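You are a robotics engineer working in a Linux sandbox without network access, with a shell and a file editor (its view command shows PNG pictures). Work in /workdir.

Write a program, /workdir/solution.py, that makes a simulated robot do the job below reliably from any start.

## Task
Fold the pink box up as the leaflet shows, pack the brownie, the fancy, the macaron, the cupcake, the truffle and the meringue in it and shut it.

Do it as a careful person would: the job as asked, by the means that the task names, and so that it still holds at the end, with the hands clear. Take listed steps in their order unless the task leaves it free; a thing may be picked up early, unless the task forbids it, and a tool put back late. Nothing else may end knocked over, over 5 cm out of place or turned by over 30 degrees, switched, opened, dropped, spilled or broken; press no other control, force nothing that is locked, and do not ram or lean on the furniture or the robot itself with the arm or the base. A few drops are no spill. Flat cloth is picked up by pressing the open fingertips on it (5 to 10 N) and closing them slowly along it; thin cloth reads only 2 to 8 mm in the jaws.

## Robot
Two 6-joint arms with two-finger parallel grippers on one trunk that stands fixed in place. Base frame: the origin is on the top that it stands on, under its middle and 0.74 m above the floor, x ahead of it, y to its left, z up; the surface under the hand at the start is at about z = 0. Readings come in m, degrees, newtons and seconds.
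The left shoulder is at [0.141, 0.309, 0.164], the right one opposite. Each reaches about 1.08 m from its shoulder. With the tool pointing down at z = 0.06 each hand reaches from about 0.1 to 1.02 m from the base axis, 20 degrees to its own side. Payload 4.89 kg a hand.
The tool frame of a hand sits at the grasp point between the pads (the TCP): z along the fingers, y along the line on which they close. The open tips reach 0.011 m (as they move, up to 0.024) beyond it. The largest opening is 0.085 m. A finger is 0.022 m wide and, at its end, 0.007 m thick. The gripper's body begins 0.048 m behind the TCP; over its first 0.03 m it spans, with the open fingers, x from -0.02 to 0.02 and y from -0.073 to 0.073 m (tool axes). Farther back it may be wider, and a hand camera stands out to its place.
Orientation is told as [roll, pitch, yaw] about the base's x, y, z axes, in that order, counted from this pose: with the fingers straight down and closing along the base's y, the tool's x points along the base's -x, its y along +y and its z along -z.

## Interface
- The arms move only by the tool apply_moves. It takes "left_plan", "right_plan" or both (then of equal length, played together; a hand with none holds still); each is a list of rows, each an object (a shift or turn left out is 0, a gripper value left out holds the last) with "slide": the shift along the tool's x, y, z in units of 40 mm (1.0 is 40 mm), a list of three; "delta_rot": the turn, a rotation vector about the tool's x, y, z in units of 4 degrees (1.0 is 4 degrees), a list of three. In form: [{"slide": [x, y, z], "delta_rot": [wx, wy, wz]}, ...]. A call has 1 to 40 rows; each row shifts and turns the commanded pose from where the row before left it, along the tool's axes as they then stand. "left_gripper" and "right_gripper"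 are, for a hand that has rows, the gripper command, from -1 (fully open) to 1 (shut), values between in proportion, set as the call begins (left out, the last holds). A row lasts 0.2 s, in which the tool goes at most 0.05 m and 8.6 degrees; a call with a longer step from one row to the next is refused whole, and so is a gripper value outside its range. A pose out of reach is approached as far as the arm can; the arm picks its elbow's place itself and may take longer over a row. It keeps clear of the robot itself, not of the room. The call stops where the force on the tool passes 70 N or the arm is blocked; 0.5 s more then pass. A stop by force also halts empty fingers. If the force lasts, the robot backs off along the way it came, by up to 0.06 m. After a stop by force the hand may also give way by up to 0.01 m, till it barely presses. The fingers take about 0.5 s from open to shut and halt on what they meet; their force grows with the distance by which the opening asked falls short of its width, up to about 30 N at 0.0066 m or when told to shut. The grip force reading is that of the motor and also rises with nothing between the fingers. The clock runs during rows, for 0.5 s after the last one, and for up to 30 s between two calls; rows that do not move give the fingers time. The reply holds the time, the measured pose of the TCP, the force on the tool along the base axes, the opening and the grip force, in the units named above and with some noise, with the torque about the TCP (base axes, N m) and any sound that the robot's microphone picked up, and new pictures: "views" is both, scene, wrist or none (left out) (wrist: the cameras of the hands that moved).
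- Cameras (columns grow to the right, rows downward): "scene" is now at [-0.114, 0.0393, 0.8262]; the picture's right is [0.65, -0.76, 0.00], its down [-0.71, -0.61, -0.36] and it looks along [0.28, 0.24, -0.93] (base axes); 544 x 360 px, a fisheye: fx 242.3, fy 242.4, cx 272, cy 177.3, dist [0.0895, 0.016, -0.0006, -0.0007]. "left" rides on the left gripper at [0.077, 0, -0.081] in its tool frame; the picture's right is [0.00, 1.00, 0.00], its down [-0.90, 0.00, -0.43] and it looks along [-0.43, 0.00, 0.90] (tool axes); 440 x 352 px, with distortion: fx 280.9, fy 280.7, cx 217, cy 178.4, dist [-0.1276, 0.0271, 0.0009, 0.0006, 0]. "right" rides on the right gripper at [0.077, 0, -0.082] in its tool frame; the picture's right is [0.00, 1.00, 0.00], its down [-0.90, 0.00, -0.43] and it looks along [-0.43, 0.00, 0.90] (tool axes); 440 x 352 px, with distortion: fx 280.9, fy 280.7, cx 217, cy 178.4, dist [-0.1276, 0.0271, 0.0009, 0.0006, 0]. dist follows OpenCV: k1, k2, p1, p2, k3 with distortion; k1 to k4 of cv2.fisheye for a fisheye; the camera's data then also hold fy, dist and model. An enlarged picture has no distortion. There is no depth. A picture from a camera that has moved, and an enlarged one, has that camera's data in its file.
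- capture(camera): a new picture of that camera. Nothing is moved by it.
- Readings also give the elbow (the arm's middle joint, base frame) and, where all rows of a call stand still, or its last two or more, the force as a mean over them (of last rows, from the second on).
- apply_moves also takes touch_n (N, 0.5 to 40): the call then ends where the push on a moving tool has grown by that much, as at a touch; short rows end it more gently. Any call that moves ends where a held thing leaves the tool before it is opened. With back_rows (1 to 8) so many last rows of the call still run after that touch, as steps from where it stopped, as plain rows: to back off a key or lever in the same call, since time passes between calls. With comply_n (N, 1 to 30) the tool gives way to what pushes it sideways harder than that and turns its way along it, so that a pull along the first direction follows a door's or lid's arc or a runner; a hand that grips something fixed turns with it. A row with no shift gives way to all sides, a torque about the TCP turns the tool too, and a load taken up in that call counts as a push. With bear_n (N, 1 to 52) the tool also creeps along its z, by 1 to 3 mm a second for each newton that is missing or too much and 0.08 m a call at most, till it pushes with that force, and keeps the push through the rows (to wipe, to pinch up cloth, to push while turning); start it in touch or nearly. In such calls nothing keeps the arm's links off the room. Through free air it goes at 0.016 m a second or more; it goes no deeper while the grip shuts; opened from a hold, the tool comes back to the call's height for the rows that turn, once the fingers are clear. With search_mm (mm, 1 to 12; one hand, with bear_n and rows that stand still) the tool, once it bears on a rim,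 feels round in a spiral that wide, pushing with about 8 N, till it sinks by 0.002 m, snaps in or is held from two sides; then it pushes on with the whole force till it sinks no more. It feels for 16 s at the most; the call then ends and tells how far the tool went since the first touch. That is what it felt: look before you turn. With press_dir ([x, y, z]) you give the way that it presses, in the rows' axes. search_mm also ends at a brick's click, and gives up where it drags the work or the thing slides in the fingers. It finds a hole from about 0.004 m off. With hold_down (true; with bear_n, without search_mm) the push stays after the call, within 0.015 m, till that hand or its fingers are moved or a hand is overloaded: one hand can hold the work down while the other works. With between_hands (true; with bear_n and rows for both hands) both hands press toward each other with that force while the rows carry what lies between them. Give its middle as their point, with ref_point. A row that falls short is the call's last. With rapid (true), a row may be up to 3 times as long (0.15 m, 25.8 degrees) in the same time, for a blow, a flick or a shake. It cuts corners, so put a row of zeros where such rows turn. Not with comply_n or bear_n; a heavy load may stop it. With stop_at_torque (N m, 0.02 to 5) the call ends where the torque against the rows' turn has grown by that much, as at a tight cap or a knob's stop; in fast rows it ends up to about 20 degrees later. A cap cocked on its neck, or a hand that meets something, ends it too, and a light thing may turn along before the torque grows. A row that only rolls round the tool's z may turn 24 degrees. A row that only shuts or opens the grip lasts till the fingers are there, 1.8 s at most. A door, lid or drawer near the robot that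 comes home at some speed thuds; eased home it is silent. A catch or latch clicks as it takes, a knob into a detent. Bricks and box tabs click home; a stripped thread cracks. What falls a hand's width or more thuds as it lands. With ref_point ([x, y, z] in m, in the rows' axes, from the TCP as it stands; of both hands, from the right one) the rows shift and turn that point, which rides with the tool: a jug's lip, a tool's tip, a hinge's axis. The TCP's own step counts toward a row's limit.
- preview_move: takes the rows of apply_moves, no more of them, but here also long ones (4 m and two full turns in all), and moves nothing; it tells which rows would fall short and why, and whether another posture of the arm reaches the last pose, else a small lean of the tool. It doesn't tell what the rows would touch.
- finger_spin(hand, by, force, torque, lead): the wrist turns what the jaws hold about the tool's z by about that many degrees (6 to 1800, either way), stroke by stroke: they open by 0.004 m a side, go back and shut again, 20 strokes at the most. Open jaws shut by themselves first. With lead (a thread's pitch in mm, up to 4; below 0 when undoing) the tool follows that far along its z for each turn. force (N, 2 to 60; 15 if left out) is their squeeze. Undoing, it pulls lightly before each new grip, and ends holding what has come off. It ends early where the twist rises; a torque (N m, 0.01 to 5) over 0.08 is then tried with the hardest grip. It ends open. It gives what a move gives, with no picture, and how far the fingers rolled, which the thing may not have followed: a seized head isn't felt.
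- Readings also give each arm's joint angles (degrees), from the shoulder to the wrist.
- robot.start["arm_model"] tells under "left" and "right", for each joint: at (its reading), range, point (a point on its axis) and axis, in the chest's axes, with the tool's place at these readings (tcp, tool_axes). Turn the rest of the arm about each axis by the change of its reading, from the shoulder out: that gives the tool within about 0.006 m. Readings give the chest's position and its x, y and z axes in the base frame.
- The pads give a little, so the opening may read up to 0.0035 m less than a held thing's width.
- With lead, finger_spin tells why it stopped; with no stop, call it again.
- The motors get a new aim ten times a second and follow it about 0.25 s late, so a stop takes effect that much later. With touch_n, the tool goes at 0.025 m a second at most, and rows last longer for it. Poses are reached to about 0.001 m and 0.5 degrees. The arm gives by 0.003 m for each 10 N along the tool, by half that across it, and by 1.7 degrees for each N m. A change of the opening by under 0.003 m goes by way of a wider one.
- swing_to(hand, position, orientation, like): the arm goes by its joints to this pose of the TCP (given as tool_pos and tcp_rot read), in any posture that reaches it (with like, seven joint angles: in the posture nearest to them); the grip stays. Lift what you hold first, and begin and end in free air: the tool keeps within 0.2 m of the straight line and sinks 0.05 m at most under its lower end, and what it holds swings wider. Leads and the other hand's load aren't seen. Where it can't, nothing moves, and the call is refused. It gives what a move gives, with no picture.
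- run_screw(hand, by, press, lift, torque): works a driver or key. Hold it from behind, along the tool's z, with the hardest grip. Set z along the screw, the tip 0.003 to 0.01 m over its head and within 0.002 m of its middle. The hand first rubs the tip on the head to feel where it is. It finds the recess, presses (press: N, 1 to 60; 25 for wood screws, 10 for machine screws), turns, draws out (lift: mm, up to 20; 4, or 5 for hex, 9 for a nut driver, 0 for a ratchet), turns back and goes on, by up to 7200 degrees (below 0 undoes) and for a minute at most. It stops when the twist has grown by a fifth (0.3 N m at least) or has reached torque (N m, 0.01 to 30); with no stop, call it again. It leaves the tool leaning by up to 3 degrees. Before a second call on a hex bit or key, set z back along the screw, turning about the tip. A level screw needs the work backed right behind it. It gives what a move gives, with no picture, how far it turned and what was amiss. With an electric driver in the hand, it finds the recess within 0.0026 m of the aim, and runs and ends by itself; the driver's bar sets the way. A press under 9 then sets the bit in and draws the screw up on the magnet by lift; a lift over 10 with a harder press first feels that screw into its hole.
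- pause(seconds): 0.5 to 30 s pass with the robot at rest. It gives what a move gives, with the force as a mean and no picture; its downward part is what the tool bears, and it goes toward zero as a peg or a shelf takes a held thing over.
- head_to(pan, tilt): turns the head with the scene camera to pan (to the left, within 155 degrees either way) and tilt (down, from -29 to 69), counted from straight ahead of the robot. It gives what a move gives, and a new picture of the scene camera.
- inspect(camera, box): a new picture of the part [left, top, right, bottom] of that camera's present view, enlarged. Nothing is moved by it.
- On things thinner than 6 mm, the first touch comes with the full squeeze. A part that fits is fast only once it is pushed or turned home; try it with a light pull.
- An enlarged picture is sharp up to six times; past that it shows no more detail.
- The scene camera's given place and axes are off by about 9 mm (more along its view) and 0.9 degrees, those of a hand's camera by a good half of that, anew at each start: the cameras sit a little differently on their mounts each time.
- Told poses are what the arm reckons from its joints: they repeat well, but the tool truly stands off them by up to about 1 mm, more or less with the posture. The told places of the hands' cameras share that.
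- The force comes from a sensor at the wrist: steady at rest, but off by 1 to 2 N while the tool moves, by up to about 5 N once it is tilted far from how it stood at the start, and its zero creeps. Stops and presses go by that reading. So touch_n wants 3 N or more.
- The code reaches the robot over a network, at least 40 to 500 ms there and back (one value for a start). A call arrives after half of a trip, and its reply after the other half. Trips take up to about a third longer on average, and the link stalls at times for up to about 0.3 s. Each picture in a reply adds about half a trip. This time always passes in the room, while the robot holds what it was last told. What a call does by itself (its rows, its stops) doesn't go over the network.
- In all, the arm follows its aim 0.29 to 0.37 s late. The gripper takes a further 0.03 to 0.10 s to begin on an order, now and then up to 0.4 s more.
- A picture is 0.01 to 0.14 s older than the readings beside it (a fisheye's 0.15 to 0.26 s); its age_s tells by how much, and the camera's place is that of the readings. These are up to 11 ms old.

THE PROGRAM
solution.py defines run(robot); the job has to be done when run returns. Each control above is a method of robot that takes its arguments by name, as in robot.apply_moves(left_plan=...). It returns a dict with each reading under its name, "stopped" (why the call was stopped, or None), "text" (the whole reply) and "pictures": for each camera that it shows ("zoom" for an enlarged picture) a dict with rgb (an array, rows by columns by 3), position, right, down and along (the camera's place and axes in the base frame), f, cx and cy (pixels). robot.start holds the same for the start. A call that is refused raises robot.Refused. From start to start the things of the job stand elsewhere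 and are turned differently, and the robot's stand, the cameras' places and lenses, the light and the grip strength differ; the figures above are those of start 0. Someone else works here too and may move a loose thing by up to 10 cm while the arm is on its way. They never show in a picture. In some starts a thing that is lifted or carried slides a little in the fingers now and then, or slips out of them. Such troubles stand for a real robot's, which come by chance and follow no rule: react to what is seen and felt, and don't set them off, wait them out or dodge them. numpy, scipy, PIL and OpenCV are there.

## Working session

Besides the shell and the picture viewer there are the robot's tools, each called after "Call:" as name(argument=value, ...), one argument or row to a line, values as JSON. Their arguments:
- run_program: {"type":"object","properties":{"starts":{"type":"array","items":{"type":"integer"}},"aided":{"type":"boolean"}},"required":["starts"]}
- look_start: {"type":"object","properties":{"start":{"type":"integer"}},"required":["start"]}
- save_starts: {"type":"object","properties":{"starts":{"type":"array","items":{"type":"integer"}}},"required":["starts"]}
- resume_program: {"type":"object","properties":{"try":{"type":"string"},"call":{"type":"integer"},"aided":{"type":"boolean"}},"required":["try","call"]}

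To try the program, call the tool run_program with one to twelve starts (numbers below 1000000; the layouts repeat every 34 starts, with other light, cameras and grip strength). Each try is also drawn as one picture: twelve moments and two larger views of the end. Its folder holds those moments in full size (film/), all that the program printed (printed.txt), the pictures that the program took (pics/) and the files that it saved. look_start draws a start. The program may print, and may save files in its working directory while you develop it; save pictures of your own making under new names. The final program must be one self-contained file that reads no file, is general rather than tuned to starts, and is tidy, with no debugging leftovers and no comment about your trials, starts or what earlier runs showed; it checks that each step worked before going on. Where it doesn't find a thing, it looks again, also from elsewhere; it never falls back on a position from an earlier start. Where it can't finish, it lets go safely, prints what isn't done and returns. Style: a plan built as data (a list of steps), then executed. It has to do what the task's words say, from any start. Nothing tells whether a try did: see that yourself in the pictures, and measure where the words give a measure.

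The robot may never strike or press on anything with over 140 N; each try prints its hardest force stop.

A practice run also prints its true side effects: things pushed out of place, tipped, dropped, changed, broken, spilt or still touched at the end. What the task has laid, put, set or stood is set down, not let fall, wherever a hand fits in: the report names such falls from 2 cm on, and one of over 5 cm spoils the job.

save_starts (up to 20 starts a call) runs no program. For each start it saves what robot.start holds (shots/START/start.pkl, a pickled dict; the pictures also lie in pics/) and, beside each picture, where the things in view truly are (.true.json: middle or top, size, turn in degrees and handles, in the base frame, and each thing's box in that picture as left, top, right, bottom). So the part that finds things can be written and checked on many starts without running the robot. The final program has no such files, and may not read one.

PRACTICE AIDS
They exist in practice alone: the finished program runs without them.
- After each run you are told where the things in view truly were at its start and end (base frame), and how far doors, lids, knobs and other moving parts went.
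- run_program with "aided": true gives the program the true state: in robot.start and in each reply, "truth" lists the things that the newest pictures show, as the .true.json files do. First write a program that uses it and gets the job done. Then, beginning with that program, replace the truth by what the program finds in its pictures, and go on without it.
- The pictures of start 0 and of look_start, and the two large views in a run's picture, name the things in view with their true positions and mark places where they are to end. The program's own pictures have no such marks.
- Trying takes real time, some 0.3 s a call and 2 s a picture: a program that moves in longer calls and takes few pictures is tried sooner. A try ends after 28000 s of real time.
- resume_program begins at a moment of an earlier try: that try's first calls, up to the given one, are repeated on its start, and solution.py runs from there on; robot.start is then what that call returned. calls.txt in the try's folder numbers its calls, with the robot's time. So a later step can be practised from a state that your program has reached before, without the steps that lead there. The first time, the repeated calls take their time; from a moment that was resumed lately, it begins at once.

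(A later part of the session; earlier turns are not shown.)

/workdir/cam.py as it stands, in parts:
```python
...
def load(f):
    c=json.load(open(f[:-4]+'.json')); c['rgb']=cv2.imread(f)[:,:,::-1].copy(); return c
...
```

Call:
run_program(
  starts=[3,0,17,12],
  aided=true,
)

```text
start 3: the program ran to its end; ended at 406 s after 245 calls; force stops 0; side effects: cake box inner is still touched; cake box left back ear is still touched; picture: runs/046_start3/film.png
truly, at the start (base frame, m): pink box middle [0.152, -0.25, 0.001], turned 178.0 degrees; brownie middle [0.348, 0.095, 0.011], turned -62.0 degrees; pink box inside top [0.152, -0.251, 0.002], turned 178.0 degrees; fancy middle [0.019, 0.157, 0.012], turned -146.0 degrees; macaron middle [0.381, 0.004, 0.012], turned 34.0 degrees; cupcake middle [0.42, 0.401, 0.018], turned -161.0 degrees; meringue middle [0.462, 0.159, 0.016], turned -152.0 degrees; leaflet middle [0.443, -0.281, 0.133], turned -104.0 degrees; plug middle [0.25, 0.34, 0.014], turned -168.0 degrees; pink box left front ear middle [0.283, -0.149, 0.001], turned to -0.0 degrees (shut 90.0, open 0.0); pink box left side middle [0.279, -0.255, 0.001], turned to 0.0 degrees (shut 90.0, open 0.0)
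truly, at the end (base frame, m): pink box middle [0.083, -0.241, 0.001], turned 154.0 degrees; brownie middle [0.348, 0.095, 0.011], turned -62.0 degrees; pink box inside top [0.083, -0.242, 0.002], turned 154.0 degrees; fancy middle [0.019, 0.157, 0.012], turned -146.0 degrees; truffle middle [0.148, 0.302, 0.013], turned -97.0 degrees; pink box inner wall middle [0.128, -0.149, 0.08], turned to 13.4 degrees (shut 90.0, open 0.0); pink box wall top middle [0.126, -0.152, 0.052], turned to 2.2 degrees (shut 90.0, open 0.0); pink box front wall middle [0.122, -0.161, 0.026], turned to 68.9 degrees (shut 90.0, open 0.0); pink box right side middle [-0.008, -0.197, 0.027], turned to 90.8 degrees (shut 90.0, open 0.0); pink box left front ear middle [0.181, -0.203, 0.027], turned to 90.0 degrees (shut 90.0, open 0.0); pink box right front ear middle [0.052, -0.141, 0.026], turned to 90.0 degrees (shut 90.0, open 0.0); pink box right back ear middle [-0.016, -0.279, 0.026], turned to 89.1 degrees (shut 90.0, open 0.0); pink box left back ear middle [0.119, -0.337, 0.027], turned to 102.7 degrees (shut 90.0, open 0.0); pink box left side middle [0.174, -0.285, 0.027], turned to 90.0 degrees (shut 90.0, open 0.0); pink box back wall middle [0.037, -0.336, 0.001], turned to 0.0 degrees (shut 90.0, open 0.0); pink box lid middle [-0.007, -0.428, 0.001], turned to -0.0 degrees (shut 90.0, open 0.0)
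truly, parts that move: pink box left front ear turns from 90 (shut) to 0 (open) degrees: -0 at the start, -73.8 to 155.1 on the way, 90 at the end; pink box left side turns from 90 (shut) to 0 (open) degrees: 0 at the start, 0 to 162 on the way, 90 at the end; pink box right side turns from 90 (shut) to 0 (open) degrees: 0 at the start, 0 to 163.5 on the way, 90.8 at the end; pink box right front ear turns from 90 (shut) to 0 (open) degrees: -0 at the start, -78.1 to 155.8 on the way, 90 at the end; pink box right back ear turns from 90 (shut) to 0 (open) degrees: 0 at the start, -80 to 154.5 on the way, 89.1 at the end; pink box front wall turns from 90 (shut) to 0 (open) degrees: -0 at the start, -0 to 90.5 on the way, 68.9 at the end; pink box wall top turns from 90 (shut) to 0 (open) degrees: -0 at the start, -0 to 13.1 on the way, 2.2 at the end; pink box inner wall turns from 90 (shut) to 0 (open) degrees: -0 at the start, -0 to 27.7 on the way, 13.4 at the end
ut of reach.
324 R1 o4.1 g0.1 F[0,1,2] B[ 103. -199. -26.] t0 iw=24 wt=10
325 R3 o4.1 g0.1 F[0,0,-1] B[ 82. -239. -26.] t0 iw=14 wt=2 fw=69 lbe=103
332 L29 o0.0 g16.9 F[0,-2,-1] R29 o4.1 g0.1 F[0,1,0] B[ 83. -239. -26.] t0
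 see  B[  83. -239.  -26.] t0 
340 L30 o46.4 g0.1 F[0,-1,0] R30 o4.1 g0.0 F[0,1,0] B[ 84. -238. -26.] t0 ls=89 lbe=97 fw=50 iw=12
 see  B[  84. -238.  -26.] t0 
341 L3 o46.4 g0.0 F[0,-1,0] B[ 84. -238. -26.] t0
344 L8 o2.0 g14.9 F[-1,-1,-1] B[ 107. -199. -26.] t0 ls=90 lbe=90
346 L4 o46.1 g0.0 F[-1,-1,0] B[ 107. -198. -26.] t0
349 L10 o0.0 g16.4 F[0,-1,0] R10 o0.0 g16.8 F[0,0,1] B[ 107. -198. -26.] t0
 see  B[ 107. -198.  -26.] t0 
352 R4 o0.0 g11.1 F[-1,-6,29] B[ 107. -198. -26.] t0 wt=1
357 L24 o0.0 g16.1 F[0,-1,1] B[ 107. -198. -26.] t0
  !! ['left hand out of reach, approached as far as the arm can: row 21 (row 21: the arm would meet the other arm; short by 0.009 m and 0.0 degrees)']
362 L25 o0.0 g11.0 F[1,1,0] B[ 107. -197. -26.] t0 iw=26 wt=12 fw=90
Could not raise and lock the front wall: a move was cut short: out of reach.
364 R1 o4.1 g0.1 F[-1,0,3] B[ 101. -207. -26.] t0 iw=18 wt=6
365 R3 o4.1 g0.0 F[0,0,0] B[ 84. -241. -26.] t0 iw=14 wt=2 fw=69 lbe=101
372 L27 o0.0 g16.2 F[1,-1,0] R27 o4.1 g0.1 F[0,0,0] B[ 84. -240. -26.] t0
 see  B[  84. -240.  -26.] t0 
379 L29 o46.4 g0.2 F[0,-1,0] R29 o4.1 g0.0 F[0,0,0] B[ 85. -240. -26.] t0 ls=89 lbe=97 fw=51 iw=12
 see  B[  85. -240.  -26.] t0 
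381 L3 o46.4 g0.1 F[0,-2,0] B[ 85. -240. -26.] t0
384 L8 o2.0 g15.3 F[0,-2,0] B[ 107. -197. -26.] t0 ls=90 lbe=90
385 L4 o46.1 g0.0 F[-1,-1,-1] B[ 107. -197. -26.] t0
389 L14 o0.0 g15.5 F[0,-1,0] R14 o0.0 g16.8 F[0,0,0] B[ 107. -197. -26.] t0
 see  B[ 107. -197.  -26.] t0 
392 R4 o0.0 g11.1 F[-1,-7,28] B[ 107. -197. -26.] t0
397 L24 o0.0 g15.7 F[0,-1,0] B[ 107. -197. -26.] t0 wt=1
  !! ['left hand out of reach, approached as far as the arm can: row 21 (row 21: the arm would meet the other arm; short by 0.008 m and 0.0 degrees)']
402 L25 o0.0 g10.5 F[1,1,0] B[ 107. -196. -26.] t0 iw=28 wt=13 fw=90
Could not raise and lock the front wall: a move was cut short: out of reach.
404 R1 o3.6 g0.0 F[0,1,3] B[ 105. -199. -26.] t0 iw=26 wt=11
406 R3 o4.1 g0.1 F[0,0,0] B[ 83. -241. -26.] t0 iw=13 wt=2 fw=69 lbe=103
Not done: raise and lock the front wall; fold the left lid wing; fold the right lid wing; fold the lid flap; pack the brownie; pack the fancy; pack the macaron; pack the cupcake; pack the truffle; pack the meringue; shut the lid; take the hands away

start 0: the program crashed; ended at 12 s after 4 calls; force stops 1, the hardest at 72 N; side effects: none; picture: runs/046_start0/film.png
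truly, at the start (base frame, m): pink box middle [0.028, -0.153, 0.001], turned 171.0 degrees; brownie middle [0.132, 0.234, 0.011], turned 96.0 degrees; pink box inside top [0.028, -0.154, 0.002], turned 171.0 degrees; fancy middle [0.0, 0.118, 0.012], turned 76.0 degrees; macaron middle [-0.007, 0.282, 0.012], turned 158.0 degrees; cupcake middle [0.516, 0.293, 0.018], turned 25.0 degrees; truffle middle [0.435, 0.336, 0.013], turned -91.0 degrees; meringue middle [0.117, 0.109, 0.016], turned 134.0 degrees; leaflet middle [0.391, -0.153, 0.133], turned -83.0 degrees; pink box left front ear middle [0.169, -0.067, 0.001], turned to -0.0 degrees (shut 90.0, open 0.0)
truly, at the end (base frame, m): pink box middle [-0.106, -0.235, 0.001], turned -171.0 degrees; brownie middle [0.132, 0.234, 0.011], turned 96.0 degrees; pink box inside top [-0.106, -0.236, 0.002], turned -171.0 degrees; fancy middle [0.0, 0.118, 0.012], turned 76.0 degrees; macaron middle [-0.007, 0.282, 0.012], turned 158.0 degrees; cupcake middle [0.516, 0.293, 0.018], turned 25.0 degrees; truffle middle [0.435, 0.336, 0.013], turned -91.0 degrees; meringue middle [0.117, 0.109, 0.016], turned 134.0 degrees; pink box right side middle [-0.232, -0.254, 0.001], turned to -0.0 degrees (shut 90.0, open 0.0); pink box right back ear middle [-0.215, -0.358, 0.001], turned to 0.1 degrees (shut 90.0, open 0.0); pink box right front ear middle [-0.247, -0.149, 0.001], turned to -0.0 degrees (shut 90.0, open 0.0); pink box back wall middle [-0.09, -0.34, 0.001], turned to -0.0 degrees (shut 90.0, open 0.0); pink box front wall middle [-0.122, -0.131, 0.001], turned to -0.0 degrees (shut 90.0, open 0.0); pink box wall top middle [-0.126, -0.103, 0.001], turned to 0.0 degrees (shut 90.0, open 0.0); pink box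 right lid wing middle [-0.191, -0.462, 0.001], turned to 0.0 degrees (shut 90.0, open 0.0); pink box inner wall middle [-0.13, -0.075, 0.001], turned to 0.0 degrees (shut 90.0, open 0.0)
truly, parts that move: pink box left front ear turns from 90 (shut) to 0 (open) degrees: -0 at the start, -0 to 0.1 on the way, 0.1 at the end; pink box left side turns from 90 (shut) to 0 (open) degrees: 0 at the start, 0 to 0 on the way, 0 at the end; pink box left back ear turns from 90 (shut) to 0 (open) degrees: 0.1 at the start, 0.1 to 0.1 on the way, 0.1 at the end; pink box left lid wing turns from 90 (shut) to 0 (open) degrees: 0 at the start, 0 to 0 on the way, 0 at the end; pink box front wall turns from 90 (shut) to 0 (open) degrees: -0 at the start, -0 to -0 on the way, -0 at the end; pink box back wall turns from 90 (shut) to 0 (open) degrees: -0 at the start, -0 to -0 on the way, -0 at the end; pink box right side turns from 90 (shut) to 0 (open) degrees: -0 at the start, -0 to -0 on the way, -0 at the end; pink box right back ear turns from 90 (shut) to 0 (open) degrees: 0.1 at the start, 0.1 to 0.1 on the way, 0.1 at the end
# find the things 0
  !! ['stops so far: 1, the hardest at 72 N', 'stopped in row 20 (left hand): the force on the tool passed its limit at 72 N (the readings are from after the stop); the commanded pose is now the me']
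5 L40 o0.0 g0.0 F[4,4,3] R40 o0.0 g21.9 F[1,1,-1] B[-106. -235. 9.] t0
Could not find the things: a move was cut short: stopped in row 20 (left hand): the force on the tool passed its limit at 72 N (the readings are from after the stop); the commanded pose is now the measured one.
Traceback (most recent call last):
  File "solution.py", line 1105, in run
    def run(robot): _run(Spy(robot,True))
                    ~~~~^^^^^^^^^^^^^^^^^
  File "solution.py", line 1020, in run
    while plan and carry_out(job, plan[0]):
                   ~~~~~~~~~^^^^^^^^^^^^^^
  File "solution.py", line 1104, in carry_out
    print('#',step.goal,round(job.arms.reply['time_s'])); job.robot.quiet=not step.goal.startswith(LOUD); return _co(job,step)
                                                                                                                 ~~~^^^^^^^^^^
  File "solution.py", line 1010, in carry_out
    job.recover()
    ~~~~~~~~~~~^^
  File "solution.py", line 948, in recover
    self.eyes.find_box()
    ~~~~~~~~~~~~~~~~~~^^
  File "solution.py", line 1093, in see_box
    s.record('box',[s.zoom((-250,-500),(330,60))]+[s.shot(h) for h in HANDS if s.arms.aim[h][2,3]<250],name=name); s.sync(); print(' see',name or '',s.r.state())
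                    ~~~~~~^^^^^^^^^^^^^^^^^^^^^^
  File "solution.py", line 1074, in zoom
    c=s.cam; P=np.array([(x,y,0) for x in (lo[0],hi[0]) for y in (lo[1],hi[1])])/1000-c['position']; P=P@np.array([c['right'],c['down'],c['along']]).T
      ^^^^^
AttributeError: 'TruthEyes' object has no attribute 'cam'

start 17: the program ran to its end; ended at 819 s after 388 calls; force stops 2, the hardest at 84 N; side effects: none; picture: runs/046_start17/film.png
truly, at the start (base frame, m): pink box middle [0.047, -0.198, 0.001], turned -170.0 degrees; brownie middle [0.112, 0.292, 0.011], turned -141.0 degrees; pink box inside top [0.047, -0.199, 0.002], turned -170.0 degrees; fancy middle [0.076, 0.146, 0.012], turned -1.0 degrees; macaron middle [0.23, 0.102, 0.012], turned -159.0 degrees; cupcake middle [0.393, 0.055, 0.018], turned 63.0 degrees; truffle middle [0.285, 0.284, 0.013], turned 160.0 degrees; meringue middle [0.515, 0.313, 0.016], turned -124.0 degrees; leaflet middle [0.41, -0.248, 0.133], turned -92.0 degrees; pink box left front ear middle [0.155, -0.072, 0.001], turned to -0.0 degrees (shut 90.0, open 0.0); pink box left side middle [0.173, -0.177, 0.001], turned to 0.0 degrees (shut 90.0, open 0.0)
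truly, at the end (base frame, m): pink box middle [0.134, -0.19, 0.001], turned 90.0 degrees; brownie middle [0.112, 0.292, 0.011], turned -141.0 degrees; pink box inside top [0.133, -0.19, 0.002], turned 90.0 degrees; fancy middle [0.076, 0.146, 0.012], turned -1.0 degrees; macaron middle [0.23, 0.102, 0.012], turned -159.0 degrees; cupcake middle [0.393, 0.055, 0.018], turned 63.0 degrees; truffle middle [0.285, 0.284, 0.013], turned 160.0 degrees; meringue middle [0.515, 0.313, 0.016], turned -124.0 degrees; plug middle [0.25, 0.39, 0.014], turned -168.0 degrees; pink box right side middle [0.134, -0.09, 0.027], turned to 91.0 degrees (shut 90.0, open 0.0); pink box right back ear middle [0.058, -0.118, 0.026], turned to 92.5 degrees (shut 90.0, open 0.0); pink box right lid wing middle [-0.078, -0.095, 0.021], turned to 95.2 degrees (shut 90.0, open 0.0)
truly, parts that move: pink box left front ear turns from 90 (shut) to 0 (open) degrees: -0 at the start, -76.3 to 156.7 on the way, 89.6 at the end; pink box left side turns from 90 (shut) to 0 (open) degrees: 0 at the start, 0 to 162.9 on the way, 89.7 at the end; pink box right side turns from 90 (shut) to 0 (open) degrees: 0 at the start, 0 to 164.8 on the way, 91 at the end; pink box right back ear turns from 90 (shut) to 0 (open) degrees: 0 at the start, -82 to 159.2 on the way, 92.5 at the end; pink box right front ear turns from 90 (shut) to 0 (open) degrees: -0 at the start, -81.6 to 160.2 on the way, 89.6 at the end; pink box back wall turns from 90 (shut) to 0 (open) degrees: -0 at the start, -1.1 to 0.2 on the way, 0 at the end; pink box front wall turns from 90 (shut) to 0 (open) degrees: -0 at the start, -0 to 90.5 on the way, 89.5 at the end; pink box wall top turns from 90 (shut) to 0 (open) degrees: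 -0 at the start, -0 to 99.1 on the way, 84.6 at the end
] B[ 134. -190. -90.] t0
  !! ['stops so far: 2, the hardest at 84 N']
733 L30 o0.0 g30.1 F[1,0,1] R30 o58.3 g0.0 F[0,0,0] B[ 134. -190. -90.] t0
 see  B[ 134. -190.  -90.] t0 
  !! ['stops so far: 2, the hardest at 84 N']
743 L26 o0.0 g30.3 F[1,0,0] R26 o54.5 g0.1 F[0,0,0] B[ 134. -190. -90.] t0
  !! ["right hand out of reach, approached as far as the arm can: row 3 (row 3: the arm would meet the robot's body; short by 0.009 m and 0.0 degrees)", 'stops so far: 2, the hardest at 84 N']
746 R4 o54.5 g0.1 F[-1,0,1] B[ 134. -190. -90.] t0
Could not pack the brownie: a move was cut short: out of reach.
  !! ['stops so far: 2, the hardest at 84 N']
747 R1 o58.3 g0.1 F[0,0,1] B[ 134. -190. -90.] t0
  !! ['stops so far: 2, the hardest at 84 N']
748 R2 o58.3 g0.1 F[0,0,0] B[ 134. -190. -90.] t0
  !! ['stops so far: 2, the hardest at 84 N']
761 L22 o0.0 g30.0 F[1,0,1] R22 o58.3 g0.1 F[0,1,-1] B[ 134. -190. -90.] t0
 see  B[ 134. -190.  -90.] t0 
  !! ['stops so far: 2, the hardest at 84 N']
768 L20 o0.0 g29.8 F[1,0,0] R20 o54.5 g0.1 F[0,0,-1] B[ 134. -190. -90.] t0
  !! ["right hand out of reach, approached as far as the arm can: row 3 (row 3: the arm would meet the robot's body; short by 0.01 m and 0.0 degrees)", 'stops so far: 2, the hardest at 84 N']
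771 R4 o54.5 g0.0 F[0,-1,0] B[ 134. -190. -90.] t0
Could not pack the brownie: a move was cut short: out of reach.
  !! ['stops so far: 2, the hardest at 84 N']
772 R1 o58.3 g0.1 F[0,-1,0] B[ 134. -190. -90.] t0
  !! ['stops so far: 2, the hardest at 84 N']
774 R2 o58.3 g0.1 F[0,0,-1] B[ 134. -190. -90.] t0
  !! ['stops so far: 2, the hardest at 84 N']
784 L34 o0.0 g30.4 F[0,0,0] R34 o58.3 g0.1 F[0,0,0] B[ 134. -190. -90.] t0
 see  B[ 134. -190.  -90.] t0 
  !! ['stops so far: 2, the hardest at 84 N']
814 L37 o0.0 g30.6 F[1,0,0] R37 o54.5 g0.1 F[0,-1,0] B[ 134. -190. -90.] t0
  !! ["right hand out of reach, approached as far as the arm can: row 3 (row 3: the arm would meet the robot's body; short by 0.008 m and 0.0 degrees)", 'stops so far: 2, the hardest at 84 N']
816 R4 o54.5 g0.1 F[0,-1,0] B[ 134. -190. -90.] t0
Could not pack the brownie: a move was cut short: out of reach.
  !! ['stops so far: 2, the hardest at 84 N']
817 R1 o58.3 g0.1 F[0,-1,0] B[ 134. -190. -90.] t0
  !! ['stops so far: 2, the hardest at 84 N']
819 R2 o58.3 g0.1 F[0,0,0] B[ 134. -190. -90.] t0
Not done: pack the brownie; pack the fancy; pack the macaron; pack the cupcake; pack the truffle; pack the meringue; shut the lid; take the hands away

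start 12: the program ran to its end; ended at 551 s after 339 calls; force stops 3, the hardest at 70 N; side effects: none; picture: runs/046_start12/film.png
truly, at the start (base frame, m): pink box middle [0.053, -0.201, 0.001], turned 143.0 degrees; brownie middle [0.491, 0.07, 0.011], turned -133.0 degrees; pink box inside top [0.052, -0.202, 0.002], turned 143.0 degrees; fancy middle [0.054, 0.222, 0.012], turned -143.0 degrees; macaron middle [0.271, 0.167, 0.012], turned 96.0 degrees; cupcake middle [0.486, 0.461, 0.018], turned 132.0 degrees; truffle middle [0.375, 0.184, 0.013], turned 108.0 degrees; meringue middle [0.36, 0.376, 0.016], turned -93.0 degrees; leaflet middle [0.383, -0.267, 0.133], turned -96.0 degrees; pink box left front ear middle [0.218, -0.193, 0.001], turned to -0.0 degrees (shut 90.0, open 0.0); pink box inner wall middle [0.151, -0.072, 0.001], turned to -0.0 degrees (shut 90.0, open 0.0); pink box wall top middle [0.134, -0.094, 0.001], turned to -0.0 degrees (shut 90.0, open 0.0); pink box front wall middle [0.117, -0.117, 0.001], turned to -0.0 degrees (shut 90.0, open 0.0)
truly, at the end (base frame, m): pink box middle [0.135, -0.19, 0.001], turned 90.0 degrees; brownie middle [0.491, 0.07, 0.011], turned -133.0 degrees; pink box inside top [0.133, -0.19, 0.002], turned 90.0 degrees; fancy middle [0.054, 0.222, 0.012], turned -143.0 degrees; macaron middle [0.271, 0.167, 0.012], turned 96.0 degrees; cupcake middle [0.486, 0.461, 0.018], turned 132.0 degrees; truffle middle [0.375, 0.184, 0.013], turned 108.0 degrees; meringue middle [0.36, 0.376, 0.016], turned -93.0 degrees; pink box lid flap middle [-0.145, -0.191, 0.023], turned to 100.5 degrees (shut 90.0, open 0.0); pink box left lid wing middle [-0.077, -0.287, 0.021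], turned to 93.9 degrees (shut 90.0, open 0.0); plug middle [0.2, 0.39, 0.014], turned -168.0 degrees; pink box lid middle [-0.073, -0.191, 0.001], turned to 0.0 degrees (shut 90.0, open 0.0); pink box right lid wing middle [-0.077, -0.095, 0.021], turned to 94.5 degrees (shut 90.0, open 0.0); pink box back wall middle [0.029, -0.191, 0.001], turned to -0.0 degrees (shut 90.0, open 0.0); pink box left back ear middle [0.056, -0.264, 0.027], turned to 86.8 degrees (shut 90.0, open 0.0)
truly, parts that move: pink box left front ear turns from 90 (shut) to 0 (open) degrees: -0 at the start, -78.8 to 159.3 on the way, 89.6 at the end; pink box inner wall turns from 90 (shut) to 0 (open) degrees: -0 at the start, -0 to 105.4 on the way, 93.1 at the end; pink box wall top turns from 90 (shut) to 0 (open) degrees: -0 at the start, -0 to 97.7 on the way, 86 at the end; pink box front wall turns from 90 (shut) to 0 (open) degrees: -0 at the start, -0 to 90.5 on the way, 89.5 at the end; pink box right lid wing turns from 90 (shut) to 0 (open) degrees: 0 at the start, 0 to 162.7 on the way, 94.5 at the end; pink box right back ear turns from 90 (shut) to 0 (open) degrees: 0 at the start, -79.5 to 159.2 on the way, 92.1 at the end; pink box lid turns from 90 (shut) to 0 (open) degrees: 0 at the start, 0 to 0.2 on the way, 0 at the end; pink box lid flap turns from 90 (shut) to 0 (open) degrees: 0 at the start, 0 to 172 on the way, 100.5 at the end
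1 o33.3 g0.9 F[2,1,0] B[ 135. -190. -90.] t0
Could not pack the brownie: a move was cut short: stopped in row 1 (left hand): the held thing left the tool; the commanded pose is now the measured one.
  !! ['stops so far: 1, the hardest at 70 N']
528 L1 o37.2 g0.1 F[2,1,0] B[ 135. -190. -90.] t0
  !! ['stops so far: 1, the hardest at 70 N']
530 L2 o37.2 g0.1 F[1,0,1] B[ 135. -190. -90.] t0
  !! ['stops so far: 1, the hardest at 70 N']
535 L22 o37.2 g0.0 F[1,0,1] R22 o40.3 g0.1 F[-1,0,1] B[ 135. -190. -90.] t0
 see  B[ 135. -190.  -90.] t0 
  !! ['the left wrist leant on something, up to 51 N', 'hardest press of base, trunk or arm so far: 51 N', 'stops so far: 2, the hardest at 70 N', 'stopped in row 14 (left hand): the arm was blocked (hand on something outside); the commanded pose is now the measured one']
541 L20 o54.0 g0.0 F[1,0,0] R20 o40.3 g0.0 F[0,0,1] B[ 135. -190. -90.] t0
Could not pack the brownie: a move was cut short: stopped in row 14 (left hand): the arm was blocked (hand on something outside); the commanded pose is now the measured one.
  !! ['hardest press of base, trunk or arm so far: 51 N', 'stops so far: 2, the hardest at 70 N']
544 L12 o54.0 g0.1 F[1,1,-1] R12 o40.3 g0.2 F[0,0,1] B[ 135. -190. -90.] t0
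 see  B[ 135. -190.  -90.] t0 
  !! ['hardest press of base, trunk or arm so far: 51 N', 'stops so far: 3, the hardest at 70 N', 'stopped in row 20 (left hand): the force on the tool passed its limit at 70 N (the readings are from after the stop); the commanded pose is now the me']
550 L24 o54.0 g0.1 F[1,0,1] R24 o40.3 g0.1 F[0,1,1] B[ 135. -190. -90.] t0
Could not pack the brownie: a move was cut short: stopped in row 20 (left hand): the force on the tool passed its limit at 70 N (the readings are from after the stop); the commanded pose is now the measured one.
  !! ['hardest press of base, trunk or arm so far: 51 N', 'stops so far: 4, the hardest at 70 N', 'stopped in row 3 (left hand): the force on the tool passed its limit at 70 N (the readings are from after the stop); the commanded pose is now the mea']
551 L17 o54.0 g0.1 F[1,0,0] R17 o40.3 g0.1 F[-1,0,1] B[ 135. -190. -90.] t0
Could not pack the brownie: a move was cut short: stopped in row 3 (left hand): the force on the tool passed its limit at 70 N (the readings are from after the stop); the commanded pose is now the measured one.
Not done: pack the brownie; pack the fancy; pack the macaron; pack the cupcake; pack the truffle; pack the meringue; shut the lid; take the hands away
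```

```bash
cd /workdir; cat > pr.sh <<'E'
#!/bin/bash
# compact print of a run's output
grep -vE "^  !! \['(stops so far|hardest press)[^']*'(, 'stops so far[^']*')?\]$" runs/$1*/printed.txt | sed -E 's/ t0//; s/\. +/ /g; s/\.\]/]/; s/\[ +/[/' | cut -c1-${2:-190}
E
./pr.sh 046_start12 | head -120
```

```text
# find the things 0
# make room for folding 6
# lay the blank ready 6
 see  B[53 -201 -37] 
 see  B[60 -183 -18] 
 see  B[60 -183 -18] 
 see  B[71 -187 -7] 
 see  B[71 -187 -7] 
 see  B[76 -191 -2] 
# fold the left side 82
 see  B[76 -191 -2] 
 see left side B[75 -190 -2] ls=94 lbe=-44 lfe=-42
# fold the right side 108
 see  B[75 -190 -2] 
 see  B[92 -184 7] ls=90
 see right side B[93 -184 7] rs=94 rfe=-42 rbe=-43
# fold the left front ear 146
 see  B[93 -184 7] 
 see  B[100 -180 6] lfe=93 ls=91
 see left front ear B[100 -180 6] 
# fold the right front ear 169
 see  B[100 -180 6] 
 see  B[56 -198 17] ls=90
 see  B[45 -214 9] rfe=86 rs=90
 see right front ear B[45 -214 9] 
# fold the left back ear 200
 see  B[45 -214 9] 
 see  B[56 -196 17] 
 see  B[74 -175 7] lbe=87
 see left back ear B[74 -175 7] 
# fold the right back ear 232
 see  B[74 -175 7] 
 see  B[106 -204 -30] 
 see  B[88 -163 -12] rbe=80 rs=91
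 see right back ear B[88 -163 -12] 
Could not fold the right back ear: the right back ear stands at 80 degrees.
  !! ['stops so far: 1, the hardest at 70 N', 'stopped in row 23 (left hand): the force on the tool passed its limit at 70 N (the readings are from after the stop); the commanded pose is now
272 L34 o22.1 g0.1 F[1,1,0] R34 o22.1 g0.1 F[0,0,0] B[88 -163 -12]
Could not fold the right back ear: a move was cut short: stopped in row 23 (left hand): the force on the tool passed its limit at 70 N (the readings are from after the stop); the commanded p
 see  B[88 -163 -12] 
 see  B[88 -163 -12] 
 see  B[107 -204 -30] 
 see  B[101 -180 -19] rbe=92
 see right back ear B[101 -180 -19] 
# raise and lock the front wall 310
314 L11 o45.9 g0.0 F[1,0,1] R11 o22.1 g0.1 F[0,0,0] B[101 -180 -19]
 see  B[101 -180 -19] 
317 L3 o45.9 g0.0 F[1,0,0] B[101 -180 -19]
319 L8 o2.0 g27.6 F[1,1,0] B[106 -197 -26]
322 L4 o45.9 g0.2 F[1,0,0] B[106 -197 -26]
327 L22 o0.0 g25.3 F[2,0,0] R22 o0.0 g28.1 F[0,0,-1] B[106 -197 -26]
 see  B[106 -197 -26] 
330 R4 o0.0 g27.3 F[-2,-8,25] B[107 -197 -26]
336 L24 o0.0 g24.9 F[1,0,2] B[106 -197 -26] iw=11
342 L25 o0.0 g25.3 F[1,1,0] B[106 -197 -26] iw=12 rs=89 wt=1 rfe=89
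 see front wall B[106 -197 -26] 
Could not raise and lock the front wall: the front wall stands at -0 degrees.
345 R1 o3.6 g0.2 F[0,1,1] B[105 -197 -26]
346 R3 o3.9 g0.1 F[0,0,-2] B[105 -197 -26] fw=42
352 L25 o0.0 g24.8 F[1,0,0] R25 o3.9 g0.0 F[0,0,0] B[105 -197 -26]
 see  B[105 -197 -26] 
359 L24 o0.0 g24.6 F[1,1,1] R24 o0.0 g27.3 F[0,0,-1] B[105 -197 -26]
 see  B[105 -197 -26] 
362 R4 o0.0 g27.5 F[-2,-8,26] B[105 -197 -26]
368 L24 o0.0 g24.6 F[0,1,3] B[105 -197 -26]
374 L25 o0.0 g24.8 F[1,0,0] B[105 -196 -26]
 see front wall B[105 -196 -26] 
381 L27 o31.9 g0.6 F[2,1,4] B[105 -196 -26] iw=34 wt=20 fw=90 rfe=90
382 R1 o0.0 g27.4 F[0,0,-2] B[105 -196 -26]
385 R11 o0.0 g27.6 F[0,0,0] B[105 -196 -26]
388 L10 o31.9 g0.3 F[1,0,1] B[105 -197 -26] iw=50 fw=89 wt=98 lfe=90
393 L20 o6.4 g23.9 F[0,-1,4] B[106 -197 -26] iw=105 wt=75
395 L4 o16.5 g0.1 F[1,0,0] B[106 -196 -26] iw=103
  !! ['heard: click, click', 'stops so far: 1, the hardest at 70 N']
397 L8 o0.0 g24.6 F[0,1,0] B[106 -196 -26] wt=89 iw=91
 see  B[106 -196 -26] 
# fold the left lid wing 397
 see  B[106 -196 -26] 
 see  B[108 -197 -116] 
 see left lid wing B[109 -197 -116] llw=94
# fold the right lid wing 430
 see  B[109 -197 -116] 
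 see  B[106 -151 -62] 
 see right lid wing B[106 -151 -62] rlw=95
# fold the lid flap 464
 see  B[106 -151 -62] 
 see  B[144 -198 -98] 
 see lid flap B[145 -198 -98] lf=101
# pack the brownie 503
508 L19 o0.0 g24.0 F[2,0,0] R19 o40.0 g0.0 F[0,0,0] B[145 -198 -98] wt=87 iw=93
 see  B[145 -198 -98] 
510 R3 o40.0 g0.2 F[0,0,1] B[145 -198 -98]
513 R8 o6.4 g34.0 F[0,0,1] B[134 -190 -90] iw=94
515 R4 o40.3 g0.2 F[0,0,0] B[135 -190 -90]
519 L13 o54.3 g0.1 F[1,0,0] R13 o40.3 g0.1 F[0,0,0] B[135 -190 -90]
521 L4 o54.3 g0.1 F[1,0,-1] B[135 -190 -90]
522 L1 o35.6 g0.0 F[2,0,-1] B[135 -190 -90]
523 L1 o35.6 g0.1 F[2,0,0] B[135 -190 -90]
525 L1 o33.9 g0.4 F[2,0,0] B[135 -190 -90]
526 L1 o33.9 g0.1 F[1,0,0] B[135 -190 -90]
  !! ['stops so far: 1, the hardest at 70 N', 'stopped in row 1 (left hand): the held thing left the tool; the commanded pose is now the measured one']
527 L1 o33.3 g0.9 F[2,1,0] B[135 -190 -90]
Could not pack the brownie: a move was cut short: stopped in row 1 (left hand): the held thing left the tool; the commanded pose is now the measured one.
528 L1 o37.2 g0.1 F[2,1,0] B[135 -190 -90]
530 L2 o37.2 g0.1 F[1,0,1] B[135 -190 -90]
535 L22 o37.2 g0.0 F[1,0,1] R22 o40.3 g0.1 F[-1,0,1] B[135 -190 -90]
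 see  B[135 -190 -90] 
  !! ['the left wrist leant on something, up to 51 N', 'hardest press of base, trunk or arm so far: 51 N', 'stops so far: 2, the hardest at 70 N', 'stopped in row 14 (left hand): the arm was
541 L20 o54.0 g0.0 F[1,0,0] R20 o40.3 g0.0 F[0,0,1] B[135 -190 -90]
Could not pack the brownie: a move was cut short: stopped in row 14 (left hand): the arm was blocked (hand on something outside); the commanded pose is now the measured one.
544 L12 o54.0 g0.1 F[1,1,-1] R12 o40.3 g0.2 F[0,0,1] B[135 -190 -90]
 see  B[135 -190 -90] 
  !! ['hardest press of base, trunk or arm so far: 51 N', 'stops so far: 3, the hardest at 70 N', 'stopped in row 20 (left hand): the force on the tool passed its limit at 70 N (the readings
550 L24 o54.0 g0.1 F[1,0,1] R24 o40.3 g0.1 F[0,1,1] B[135 -190 -90]
Could not pack the brownie: a move was cut short: stopped in row 20 (left hand): the force on the tool passed its limit at 70 N (the readings are from after the stop); the commanded pose is 
  !! ['hardest press of base, trunk or arm so far: 51 N', 'stops so far: 4, the hardest at 70 N', 'stopped in row 3 (left hand): the force on the tool passed its limit at 70 N (the readings 
551 L17 o54.0 g0.1 F[1,0,0] R17 o40.3 g0.1 F[-1,0,1] B[135 -190 -90]
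Could not pack the brownie: a move was cut short: stopped in row 3 (left hand): the force on the tool passed its limit at 70 N (the readings are from after the stop); the commanded pose is n
Not done: pack the brownie; pack the fancy; pack the macaron; pack the cupcake; pack the truffle; pack the meringue; shut the lid; take the hands away
```

View /workdir/runs/046_start0/film.png

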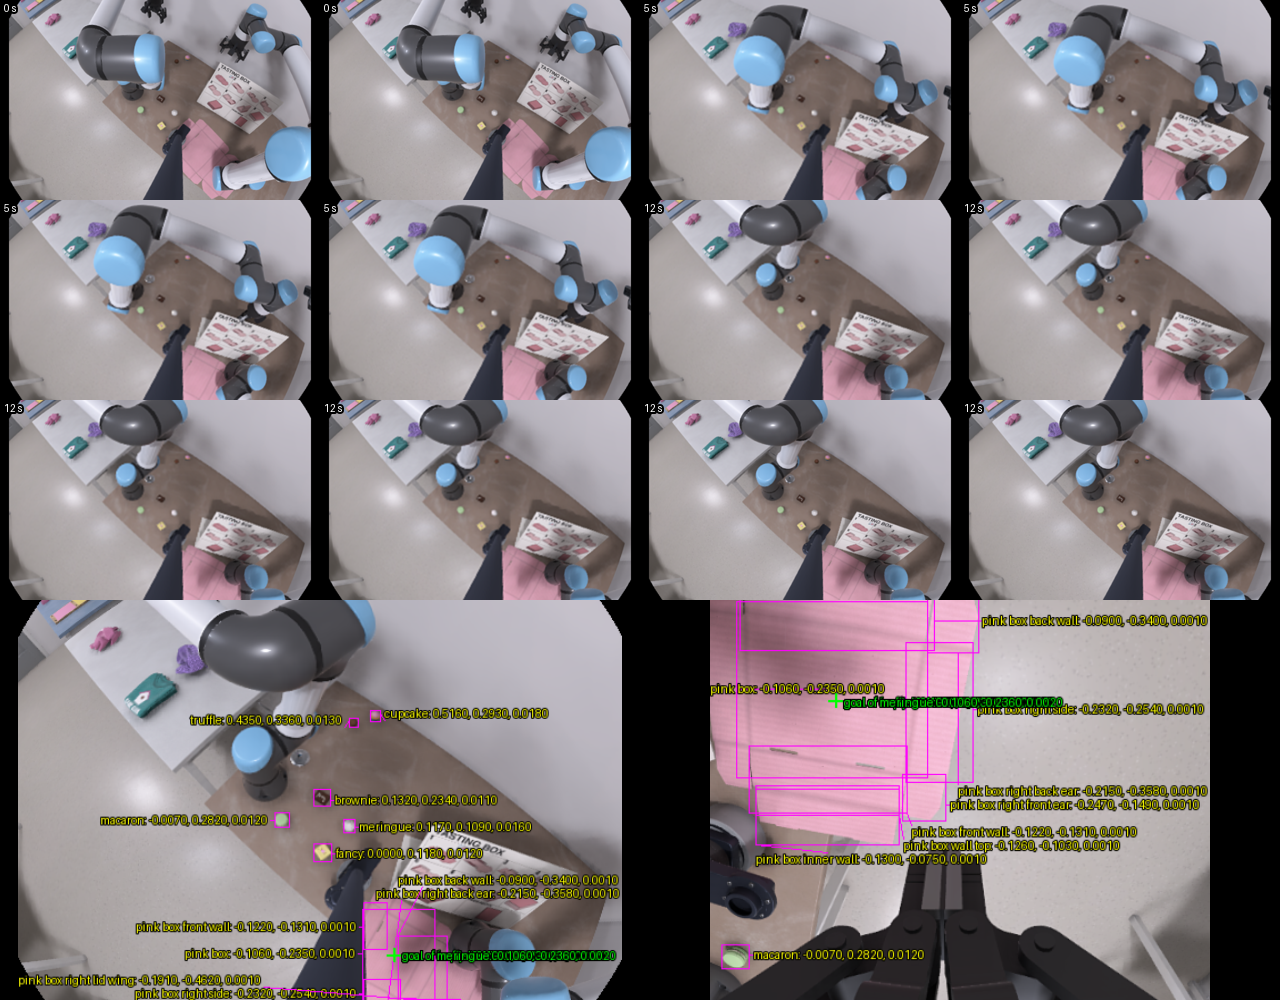

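View /workdir/runs/046_start12/film.png

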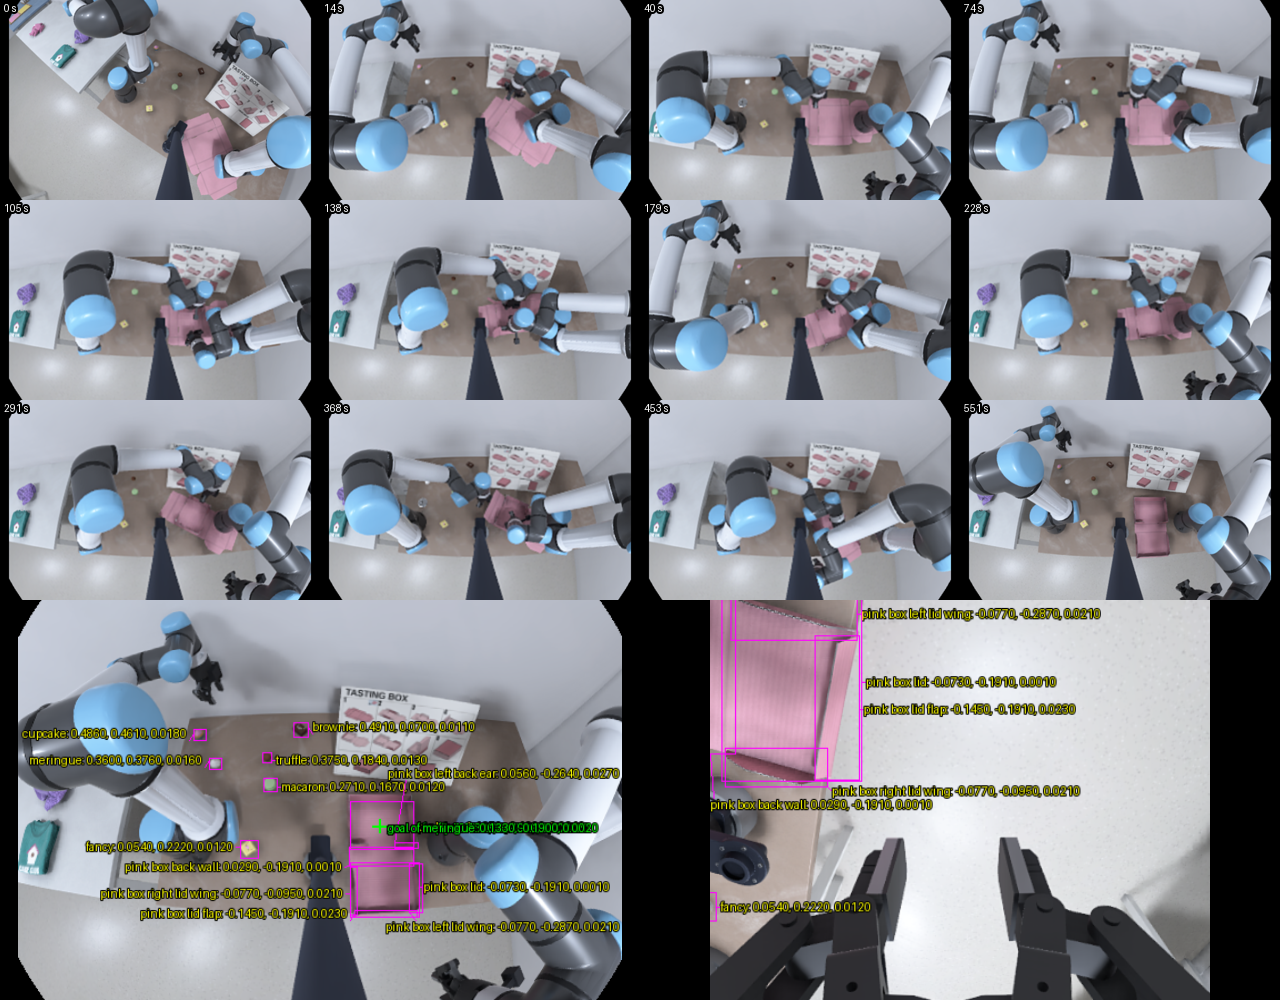

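```bash
cd /workdir && ./pr.sh 046_start17 170 | grep -v "^ see  B" | head -64; echo; ./pr.sh 046_start3 170 | head -42
```

```text
# find the things 0
# make room for folding 8
# lay the blank ready 8
# fold the left side 82
 see left side B[73 -190 1] ls=94 lbe=-42 lfe=-41
# fold the right side 110
  !! ['stops so far: 1, the hardest at 70 N', 'stopped in row 10 (right hand): the force on the tool passed its limit at 70 N (the readings are from after the stop); the 
138 R24 o0.0 g30.8 F[0,-1,1] B[102 -184 7]
Could not fold the right side: a move was cut short: stopped in row 10 (right hand): the force on the tool passed its limit at 70 N (the readings are from after the stop)
 see right side B[104 -187 7] rs=96 rfe=-44 rbe=-45
# fold the left front ear 186
 see left front ear B[112 -191 10] 
# fold the right front ear 212
 see right front ear B[37 -240 -5] 
Could not fold the right front ear: the right front ear stands at 72 degrees.
 see right front ear B[65 -204 14] 
# fold the left back ear 299
 see left back ear B[80 -183 10] 
# fold the right back ear 340
 see right back ear B[86 -165 -12] 
Could not fold the right back ear: the right back ear stands at 80 degrees.
 see right back ear B[105 -190 -22] 
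# raise and lock the front wall 429
435 L11 o46.1 g0.1 F[0,0,0] R11 o46.1 g0.1 F[0,0,-1] B[105 -190 -22]
438 L3 o46.1 g0.0 F[1,0,1] B[105 -190 -22]
442 L8 o1.9 g35.5 F[0,1,0] B[106 -198 -26]
444 L4 o46.1 g0.1 F[0,0,0] B[106 -198 -26]
450 L22 o0.0 g25.7 F[1,0,1] R22 o0.0 g33.7 F[0,0,-1] B[106 -198 -26]
454 R4 o0.0 g33.3 F[1,-8,27] B[106 -198 -26]
460 L24 o0.0 g25.7 F[1,0,0] B[106 -199 -26] iw=11
466 L25 o0.0 g25.2 F[1,0,0] B[106 -198 -26] iw=12 wt=1
 see front wall B[106 -198 -26] 
Could not raise and lock the front wall: the front wall stands at -0 degrees.
471 R1 o4.1 g0.1 F[1,1,2] B[105 -198 -26]
473 R3 o4.1 g0.1 F[0,0,-1] B[105 -198 -26] fw=41
479 L25 o0.0 g25.2 F[1,0,0] R25 o4.1 g0.0 F[0,0,-1] B[105 -198 -26]
487 L23 o0.0 g25.6 F[1,1,1] R23 o0.0 g33.9 F[-1,0,0] B[105 -198 -26]
491 R4 o0.0 g33.5 F[-1,-7,25] B[105 -198 -26]
497 L24 o0.0 g25.0 F[0,1,4] B[105 -198 -26]
503 L25 o0.0 g24.9 F[1,0,1] B[105 -198 -26]
 see front wall B[105 -198 -26] 
512 L27 o31.9 g0.8 F[1,1,3] B[105 -197 -26] iw=34 wt=21 fw=90
513 R1 o0.0 g33.8 F[0,0,-1] B[105 -197 -26]
517 R11 o0.0 g34.0 F[0,0,-1] B[105 -197 -26]
520 L10 o32.4 g1.9 F[1,1,4] B[105 -198 -26] iw=48 fw=89 wt=99 rfe=91
525 L20 o6.5 g41.5 F[0,-1,4] B[105 -199 -26] iw=107 wt=73 rfe=90 lfe=90
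527 L4 o16.1 g0.1 F[1,0,1] B[106 -198 -26] iw=105
530 L8 o0.0 g32.6 F[1,0,0] B[106 -198 -26]
532 L6 o31.9 g0.0 F[1,0,1] B[106 -198 -26]
539 L29 o6.5 g41.9 F[1,0,1] B[150 -220 -26] iw=107
541 L4 o16.1 g0.0 F[0,-1,0] B[150 -220 -26] iw=105
  !! ['heard: click, click', 'stops so far: 1, the hardest at 70 N']
544 L8 o0.0 g33.0 F[1,0,0] B[147 -230 -26] wt=91 iw=88
# fold the left lid wing 544
  !! ['stops so far: 2, the hardest at 84 N', 'stopped in row 15 (left hand): the force on the tool passed its limit at 84 N (the readings are from after the stop); the c
555 L16 o15.6 g41.4 F[6,1,2] B[149 -222 -63] iw=89 fw=90 lbe=147
Could not fold the left lid wing: a move was cut short: stopped in row 15 (left hand): the force on the tool passed its limit at 84 N (the readings are from after the sto
 see left lid wing B[107 -196 -116] llw=96
# fold the right lid wing 610
 see right lid wing B[105 -149 -62] rlw=95
# fold the lid flap 652
 see lid flap B[146 -198 -98] lf=101
# pack the brownie 695
703 L20 o0.0 g30.5 F[1,0,0] R20 o40.1 g0.0 F[0,1,-1] B[146 -198 -98] wt=85 iw=94

# find the things 0
# make room for folding 10
# lay the blank ready 10
 see  B[152 -250 -2] 
 see  B[93 -213 4] 
 see  B[93 -213 4] 
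 see  B[83 -201 1] 
# fold the left side 73
 see  B[83 -201 1] 
 see left side B[82 -200 1] ls=92 lbe=-40 lfe=-39
# fold the right side 99
 see  B[82 -200 1] 
 see  B[97 -184 7] ls=90
 see right side B[99 -184 7] rs=94 rfe=-42 rbe=-43
# fold the left front ear 135
 see  B[99 -184 7] 
 see  B[111 -189 11] lfe=90 ls=91
 see left front ear B[111 -189 11] 
# fold the right front ear 156
 see  B[111 -189 11] 
 see  B[68 -197 17] ls=90
 see  B[62 -205 14] rfe=90 rs=90
 see right front ear B[62 -205 14] 
# fold the left back ear 187
 see  B[62 -205 14] 
 see  B[69 -198 17] 
 see  B[82 -183 9] lbe=90
 see left back ear B[82 -183 9] 
# fold the right back ear 221
 see  B[82 -183 9] 
 see  B[107 -203 -30] 
 see  B[97 -184 -22] rbe=90 rs=91
 see right back ear B[97 -184 -22] 
# raise and lock the front wall 253
257 L11 o46.1 g0.0 F[0,-2,-1] R11 o46.1 g0.0 F[0,0,0] B[97 -184 -22]
 see  B[97 -184 -22] 
258 L3 o46.1 g0.1 F[0,-2,-1] B[97 -184 -22]
261 L8 o2.0 g14.8 F[0,0,0] B[106 -197 -26]
263 L4 o46.1 g0.0 F[0,-2,-1] B[106 -197 -26]
268 L22 o0.0 g17.1 F[0,-1,0] R22 o0.0 g16.6 F[0,0,0] B[106 -197 -26]
 see  B[106 -197 -26] 
271 R4 o0.0 g10.9 F[-1,-7,28] B[106 -197 -26]
```

```bash
cd /workdir && ls runs/046_start12 | tr '\n' ' ' | cut -c1-300; echo; tail -12 runs/046_start12/calls.txt | cut -c1-250; cat tmp/edge.py | head -40; ./pr.sh 046_start17 120 | sed -n 10,22p
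```

```text
calls.txt film film.png look001.pkl look002.pkl look003.pkl look004.pkl look005.pkl look006.pkl look007.pkl look008.pkl look009.pkl look010.pkl look011.pkl look012.pkl look013.pkl look014.pkl look015.pkl look016.pkl look017.pkl look018.pkl look019.pkl look020.pkl look021.pkl look022.pkl look023.pkl 

328 535.4 s inspect
329 535.7 s inspect
330 536.3 s preview_move
331 540.6 s apply_moves
332 540.8 s preview_move
333 544.0 s apply_moves
334 544.2 s inspect
335 544.6 s inspect
336 545.0 s preview_move
337 549.6 s apply_moves
338 549.8 s preview_move
339 551.0 s apply_moves
import sys; sys.path.insert(0,'/workdir')
import cam,cv2,glob,numpy as np
ims=[]
for s in (0,1,2,3,4,5,6,7,8,9,11,13,15,17,21,23):
    c=cam.load(glob.glob(f'shots/{s}/pics/*scene.png')[0]); xr,yr=(-.25,.1),(-.4,.6)
    im=cam.rect(c,(0,0),0,xr,yr,.003,0)[:,:,::-1].copy(); im[int(.2/.003),::6]=(0,0,255); im[int(.25/.003),::12]=(0,255,255); cv2.putText(im,str(s),(3,110),0,.5,(0,0,0)); ims.append(im)
cv2.imwrite('tmp/m.png',np.vstack([np.hstack(ims[i:i+4]) for i in range(0,16,4)]))
 see  B[73 -190 1] 
 see  B[98 -183 7] ls=90
  !! ['stops so far: 1, the hardest at 70 N', 'stopped in row 10 (right hand): the force on the tool passed its limit at
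138 R24 o0.0 g30.8 F[0,-1,1] B[102 -184 7]
Could not fold the right side: a move was cut short: stopped in row 10 (right hand): the force on the tool passed its li
 see  B[102 -187 7] 
 see  B[102 -187 7] 
 see right side B[104 -187 7] rs=96 rfe=-44 rbe=-45
# fold the left front ear 186
 see  B[104 -187 7] 
 see  B[112 -191 10] lfe=91 ls=91
 see left front ear B[112 -191 10] 
# fold the right front ear 212
```

```bash
cd /workdir && cat > looks.py <<'E'
import pickle,glob,cv2,numpy as np
def look(run,n):
    d=pickle.load(open(glob.glob(f'/workdir/runs/{run}/look{n:03d}.pkl')[0],'rb'))
    for p in d['pics']: p['rgb']=cv2.imdecode(p['rgb'],1)
    return d
def looks(run): return [look(run,int(f[-7:-4])) for f in sorted(glob.glob(f'/workdir/runs/{run}/look*.pkl'))]
def mont(ims,cols,out='/workdir/tmp/m.png',w=None):
    if w: ims=[cv2.resize(i,None,fx=w/i.shape[1],fy=w/i.shape[1],interpolation=cv2.INTER_AREA) for i in ims]
    H=max(i.shape[0] for i in ims);W=max(i.shape[1] for i in ims); M=np.zeros(((len(ims)+cols-1)//cols*H,cols*W,3),np.uint8)
    for k,i in enumerate(ims): M[k//cols*H:k//cols*H+i.shape[0],k%cols*W:k%cols*W+i.shape[1]]=i if i.ndim==3 else i[...,None]
    cv2.imwrite(out,M[...,::-1])
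E
python3 - <<'E'
from looks import *
L=looks('046_start12'); print(len(L),[(i+1,l['tag'],l.get('name'),len(l['pics'])) for i,l in enumerate(L) if l.get('name') or l['tag']!='box'])
d=L[0]; print([(p['rgb'].shape,round(p['f'])) for p in d['pics']], {k:v for k,v in d['pics'][1].items() if k not in('rgb','poses')})
mont([p['rgb'] for p in d['pics']],2,w=640)
E
```

```text
57 [(1, 'survey', None, 4), (8, 'calib', None, 9), (10, 'box', 'left side', 3), (13, 'box', 'right side', 3), (16, 'box', 'left front ear', 2), (20, 'box', 'right front ear', 2), (24, 'box', 'left back ear', 2), (28, 'box', 'right back ear', 2), (30, 'sweets', None, 1), (34, 'box', 'right back ear', 2), (37, 'box', 'front wall', 3), (39, 'sweets', None, 1), (41, 'box', 'front wall', 3), (45, 'box', 'left lid wing', 3), (48, 'box', 'right lid wing', 3), (51, 'box', 'lid flap', 3), (53, 'sweet', 'brownie', 1), (55, 'sweets', None, 1), (57, 'sweets', None, 1)]
[((360, 544, 3), 242), ((544, 544, 3), 616), ((544, 544, 3), 620), ((544, 544, 3), 555)] {'position': array([-9.830e-02, -1.000e-04,  8.271e-01]), 'right': array([-0.001, -1.   ,  0.   ]), 'down': array([-9.27e-01,  9.00e-04, -3.75e-01]), 'along': array([ 3.75e-01, -4.00e-04, -9.27e-01]), 'f': 615.8, 'cx': 52.4, 'cy': 92.0, 'age_s': 0.256, 'cam': 'scene', 'widths': {'left': 0.0, 'right': 0.0}}
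```

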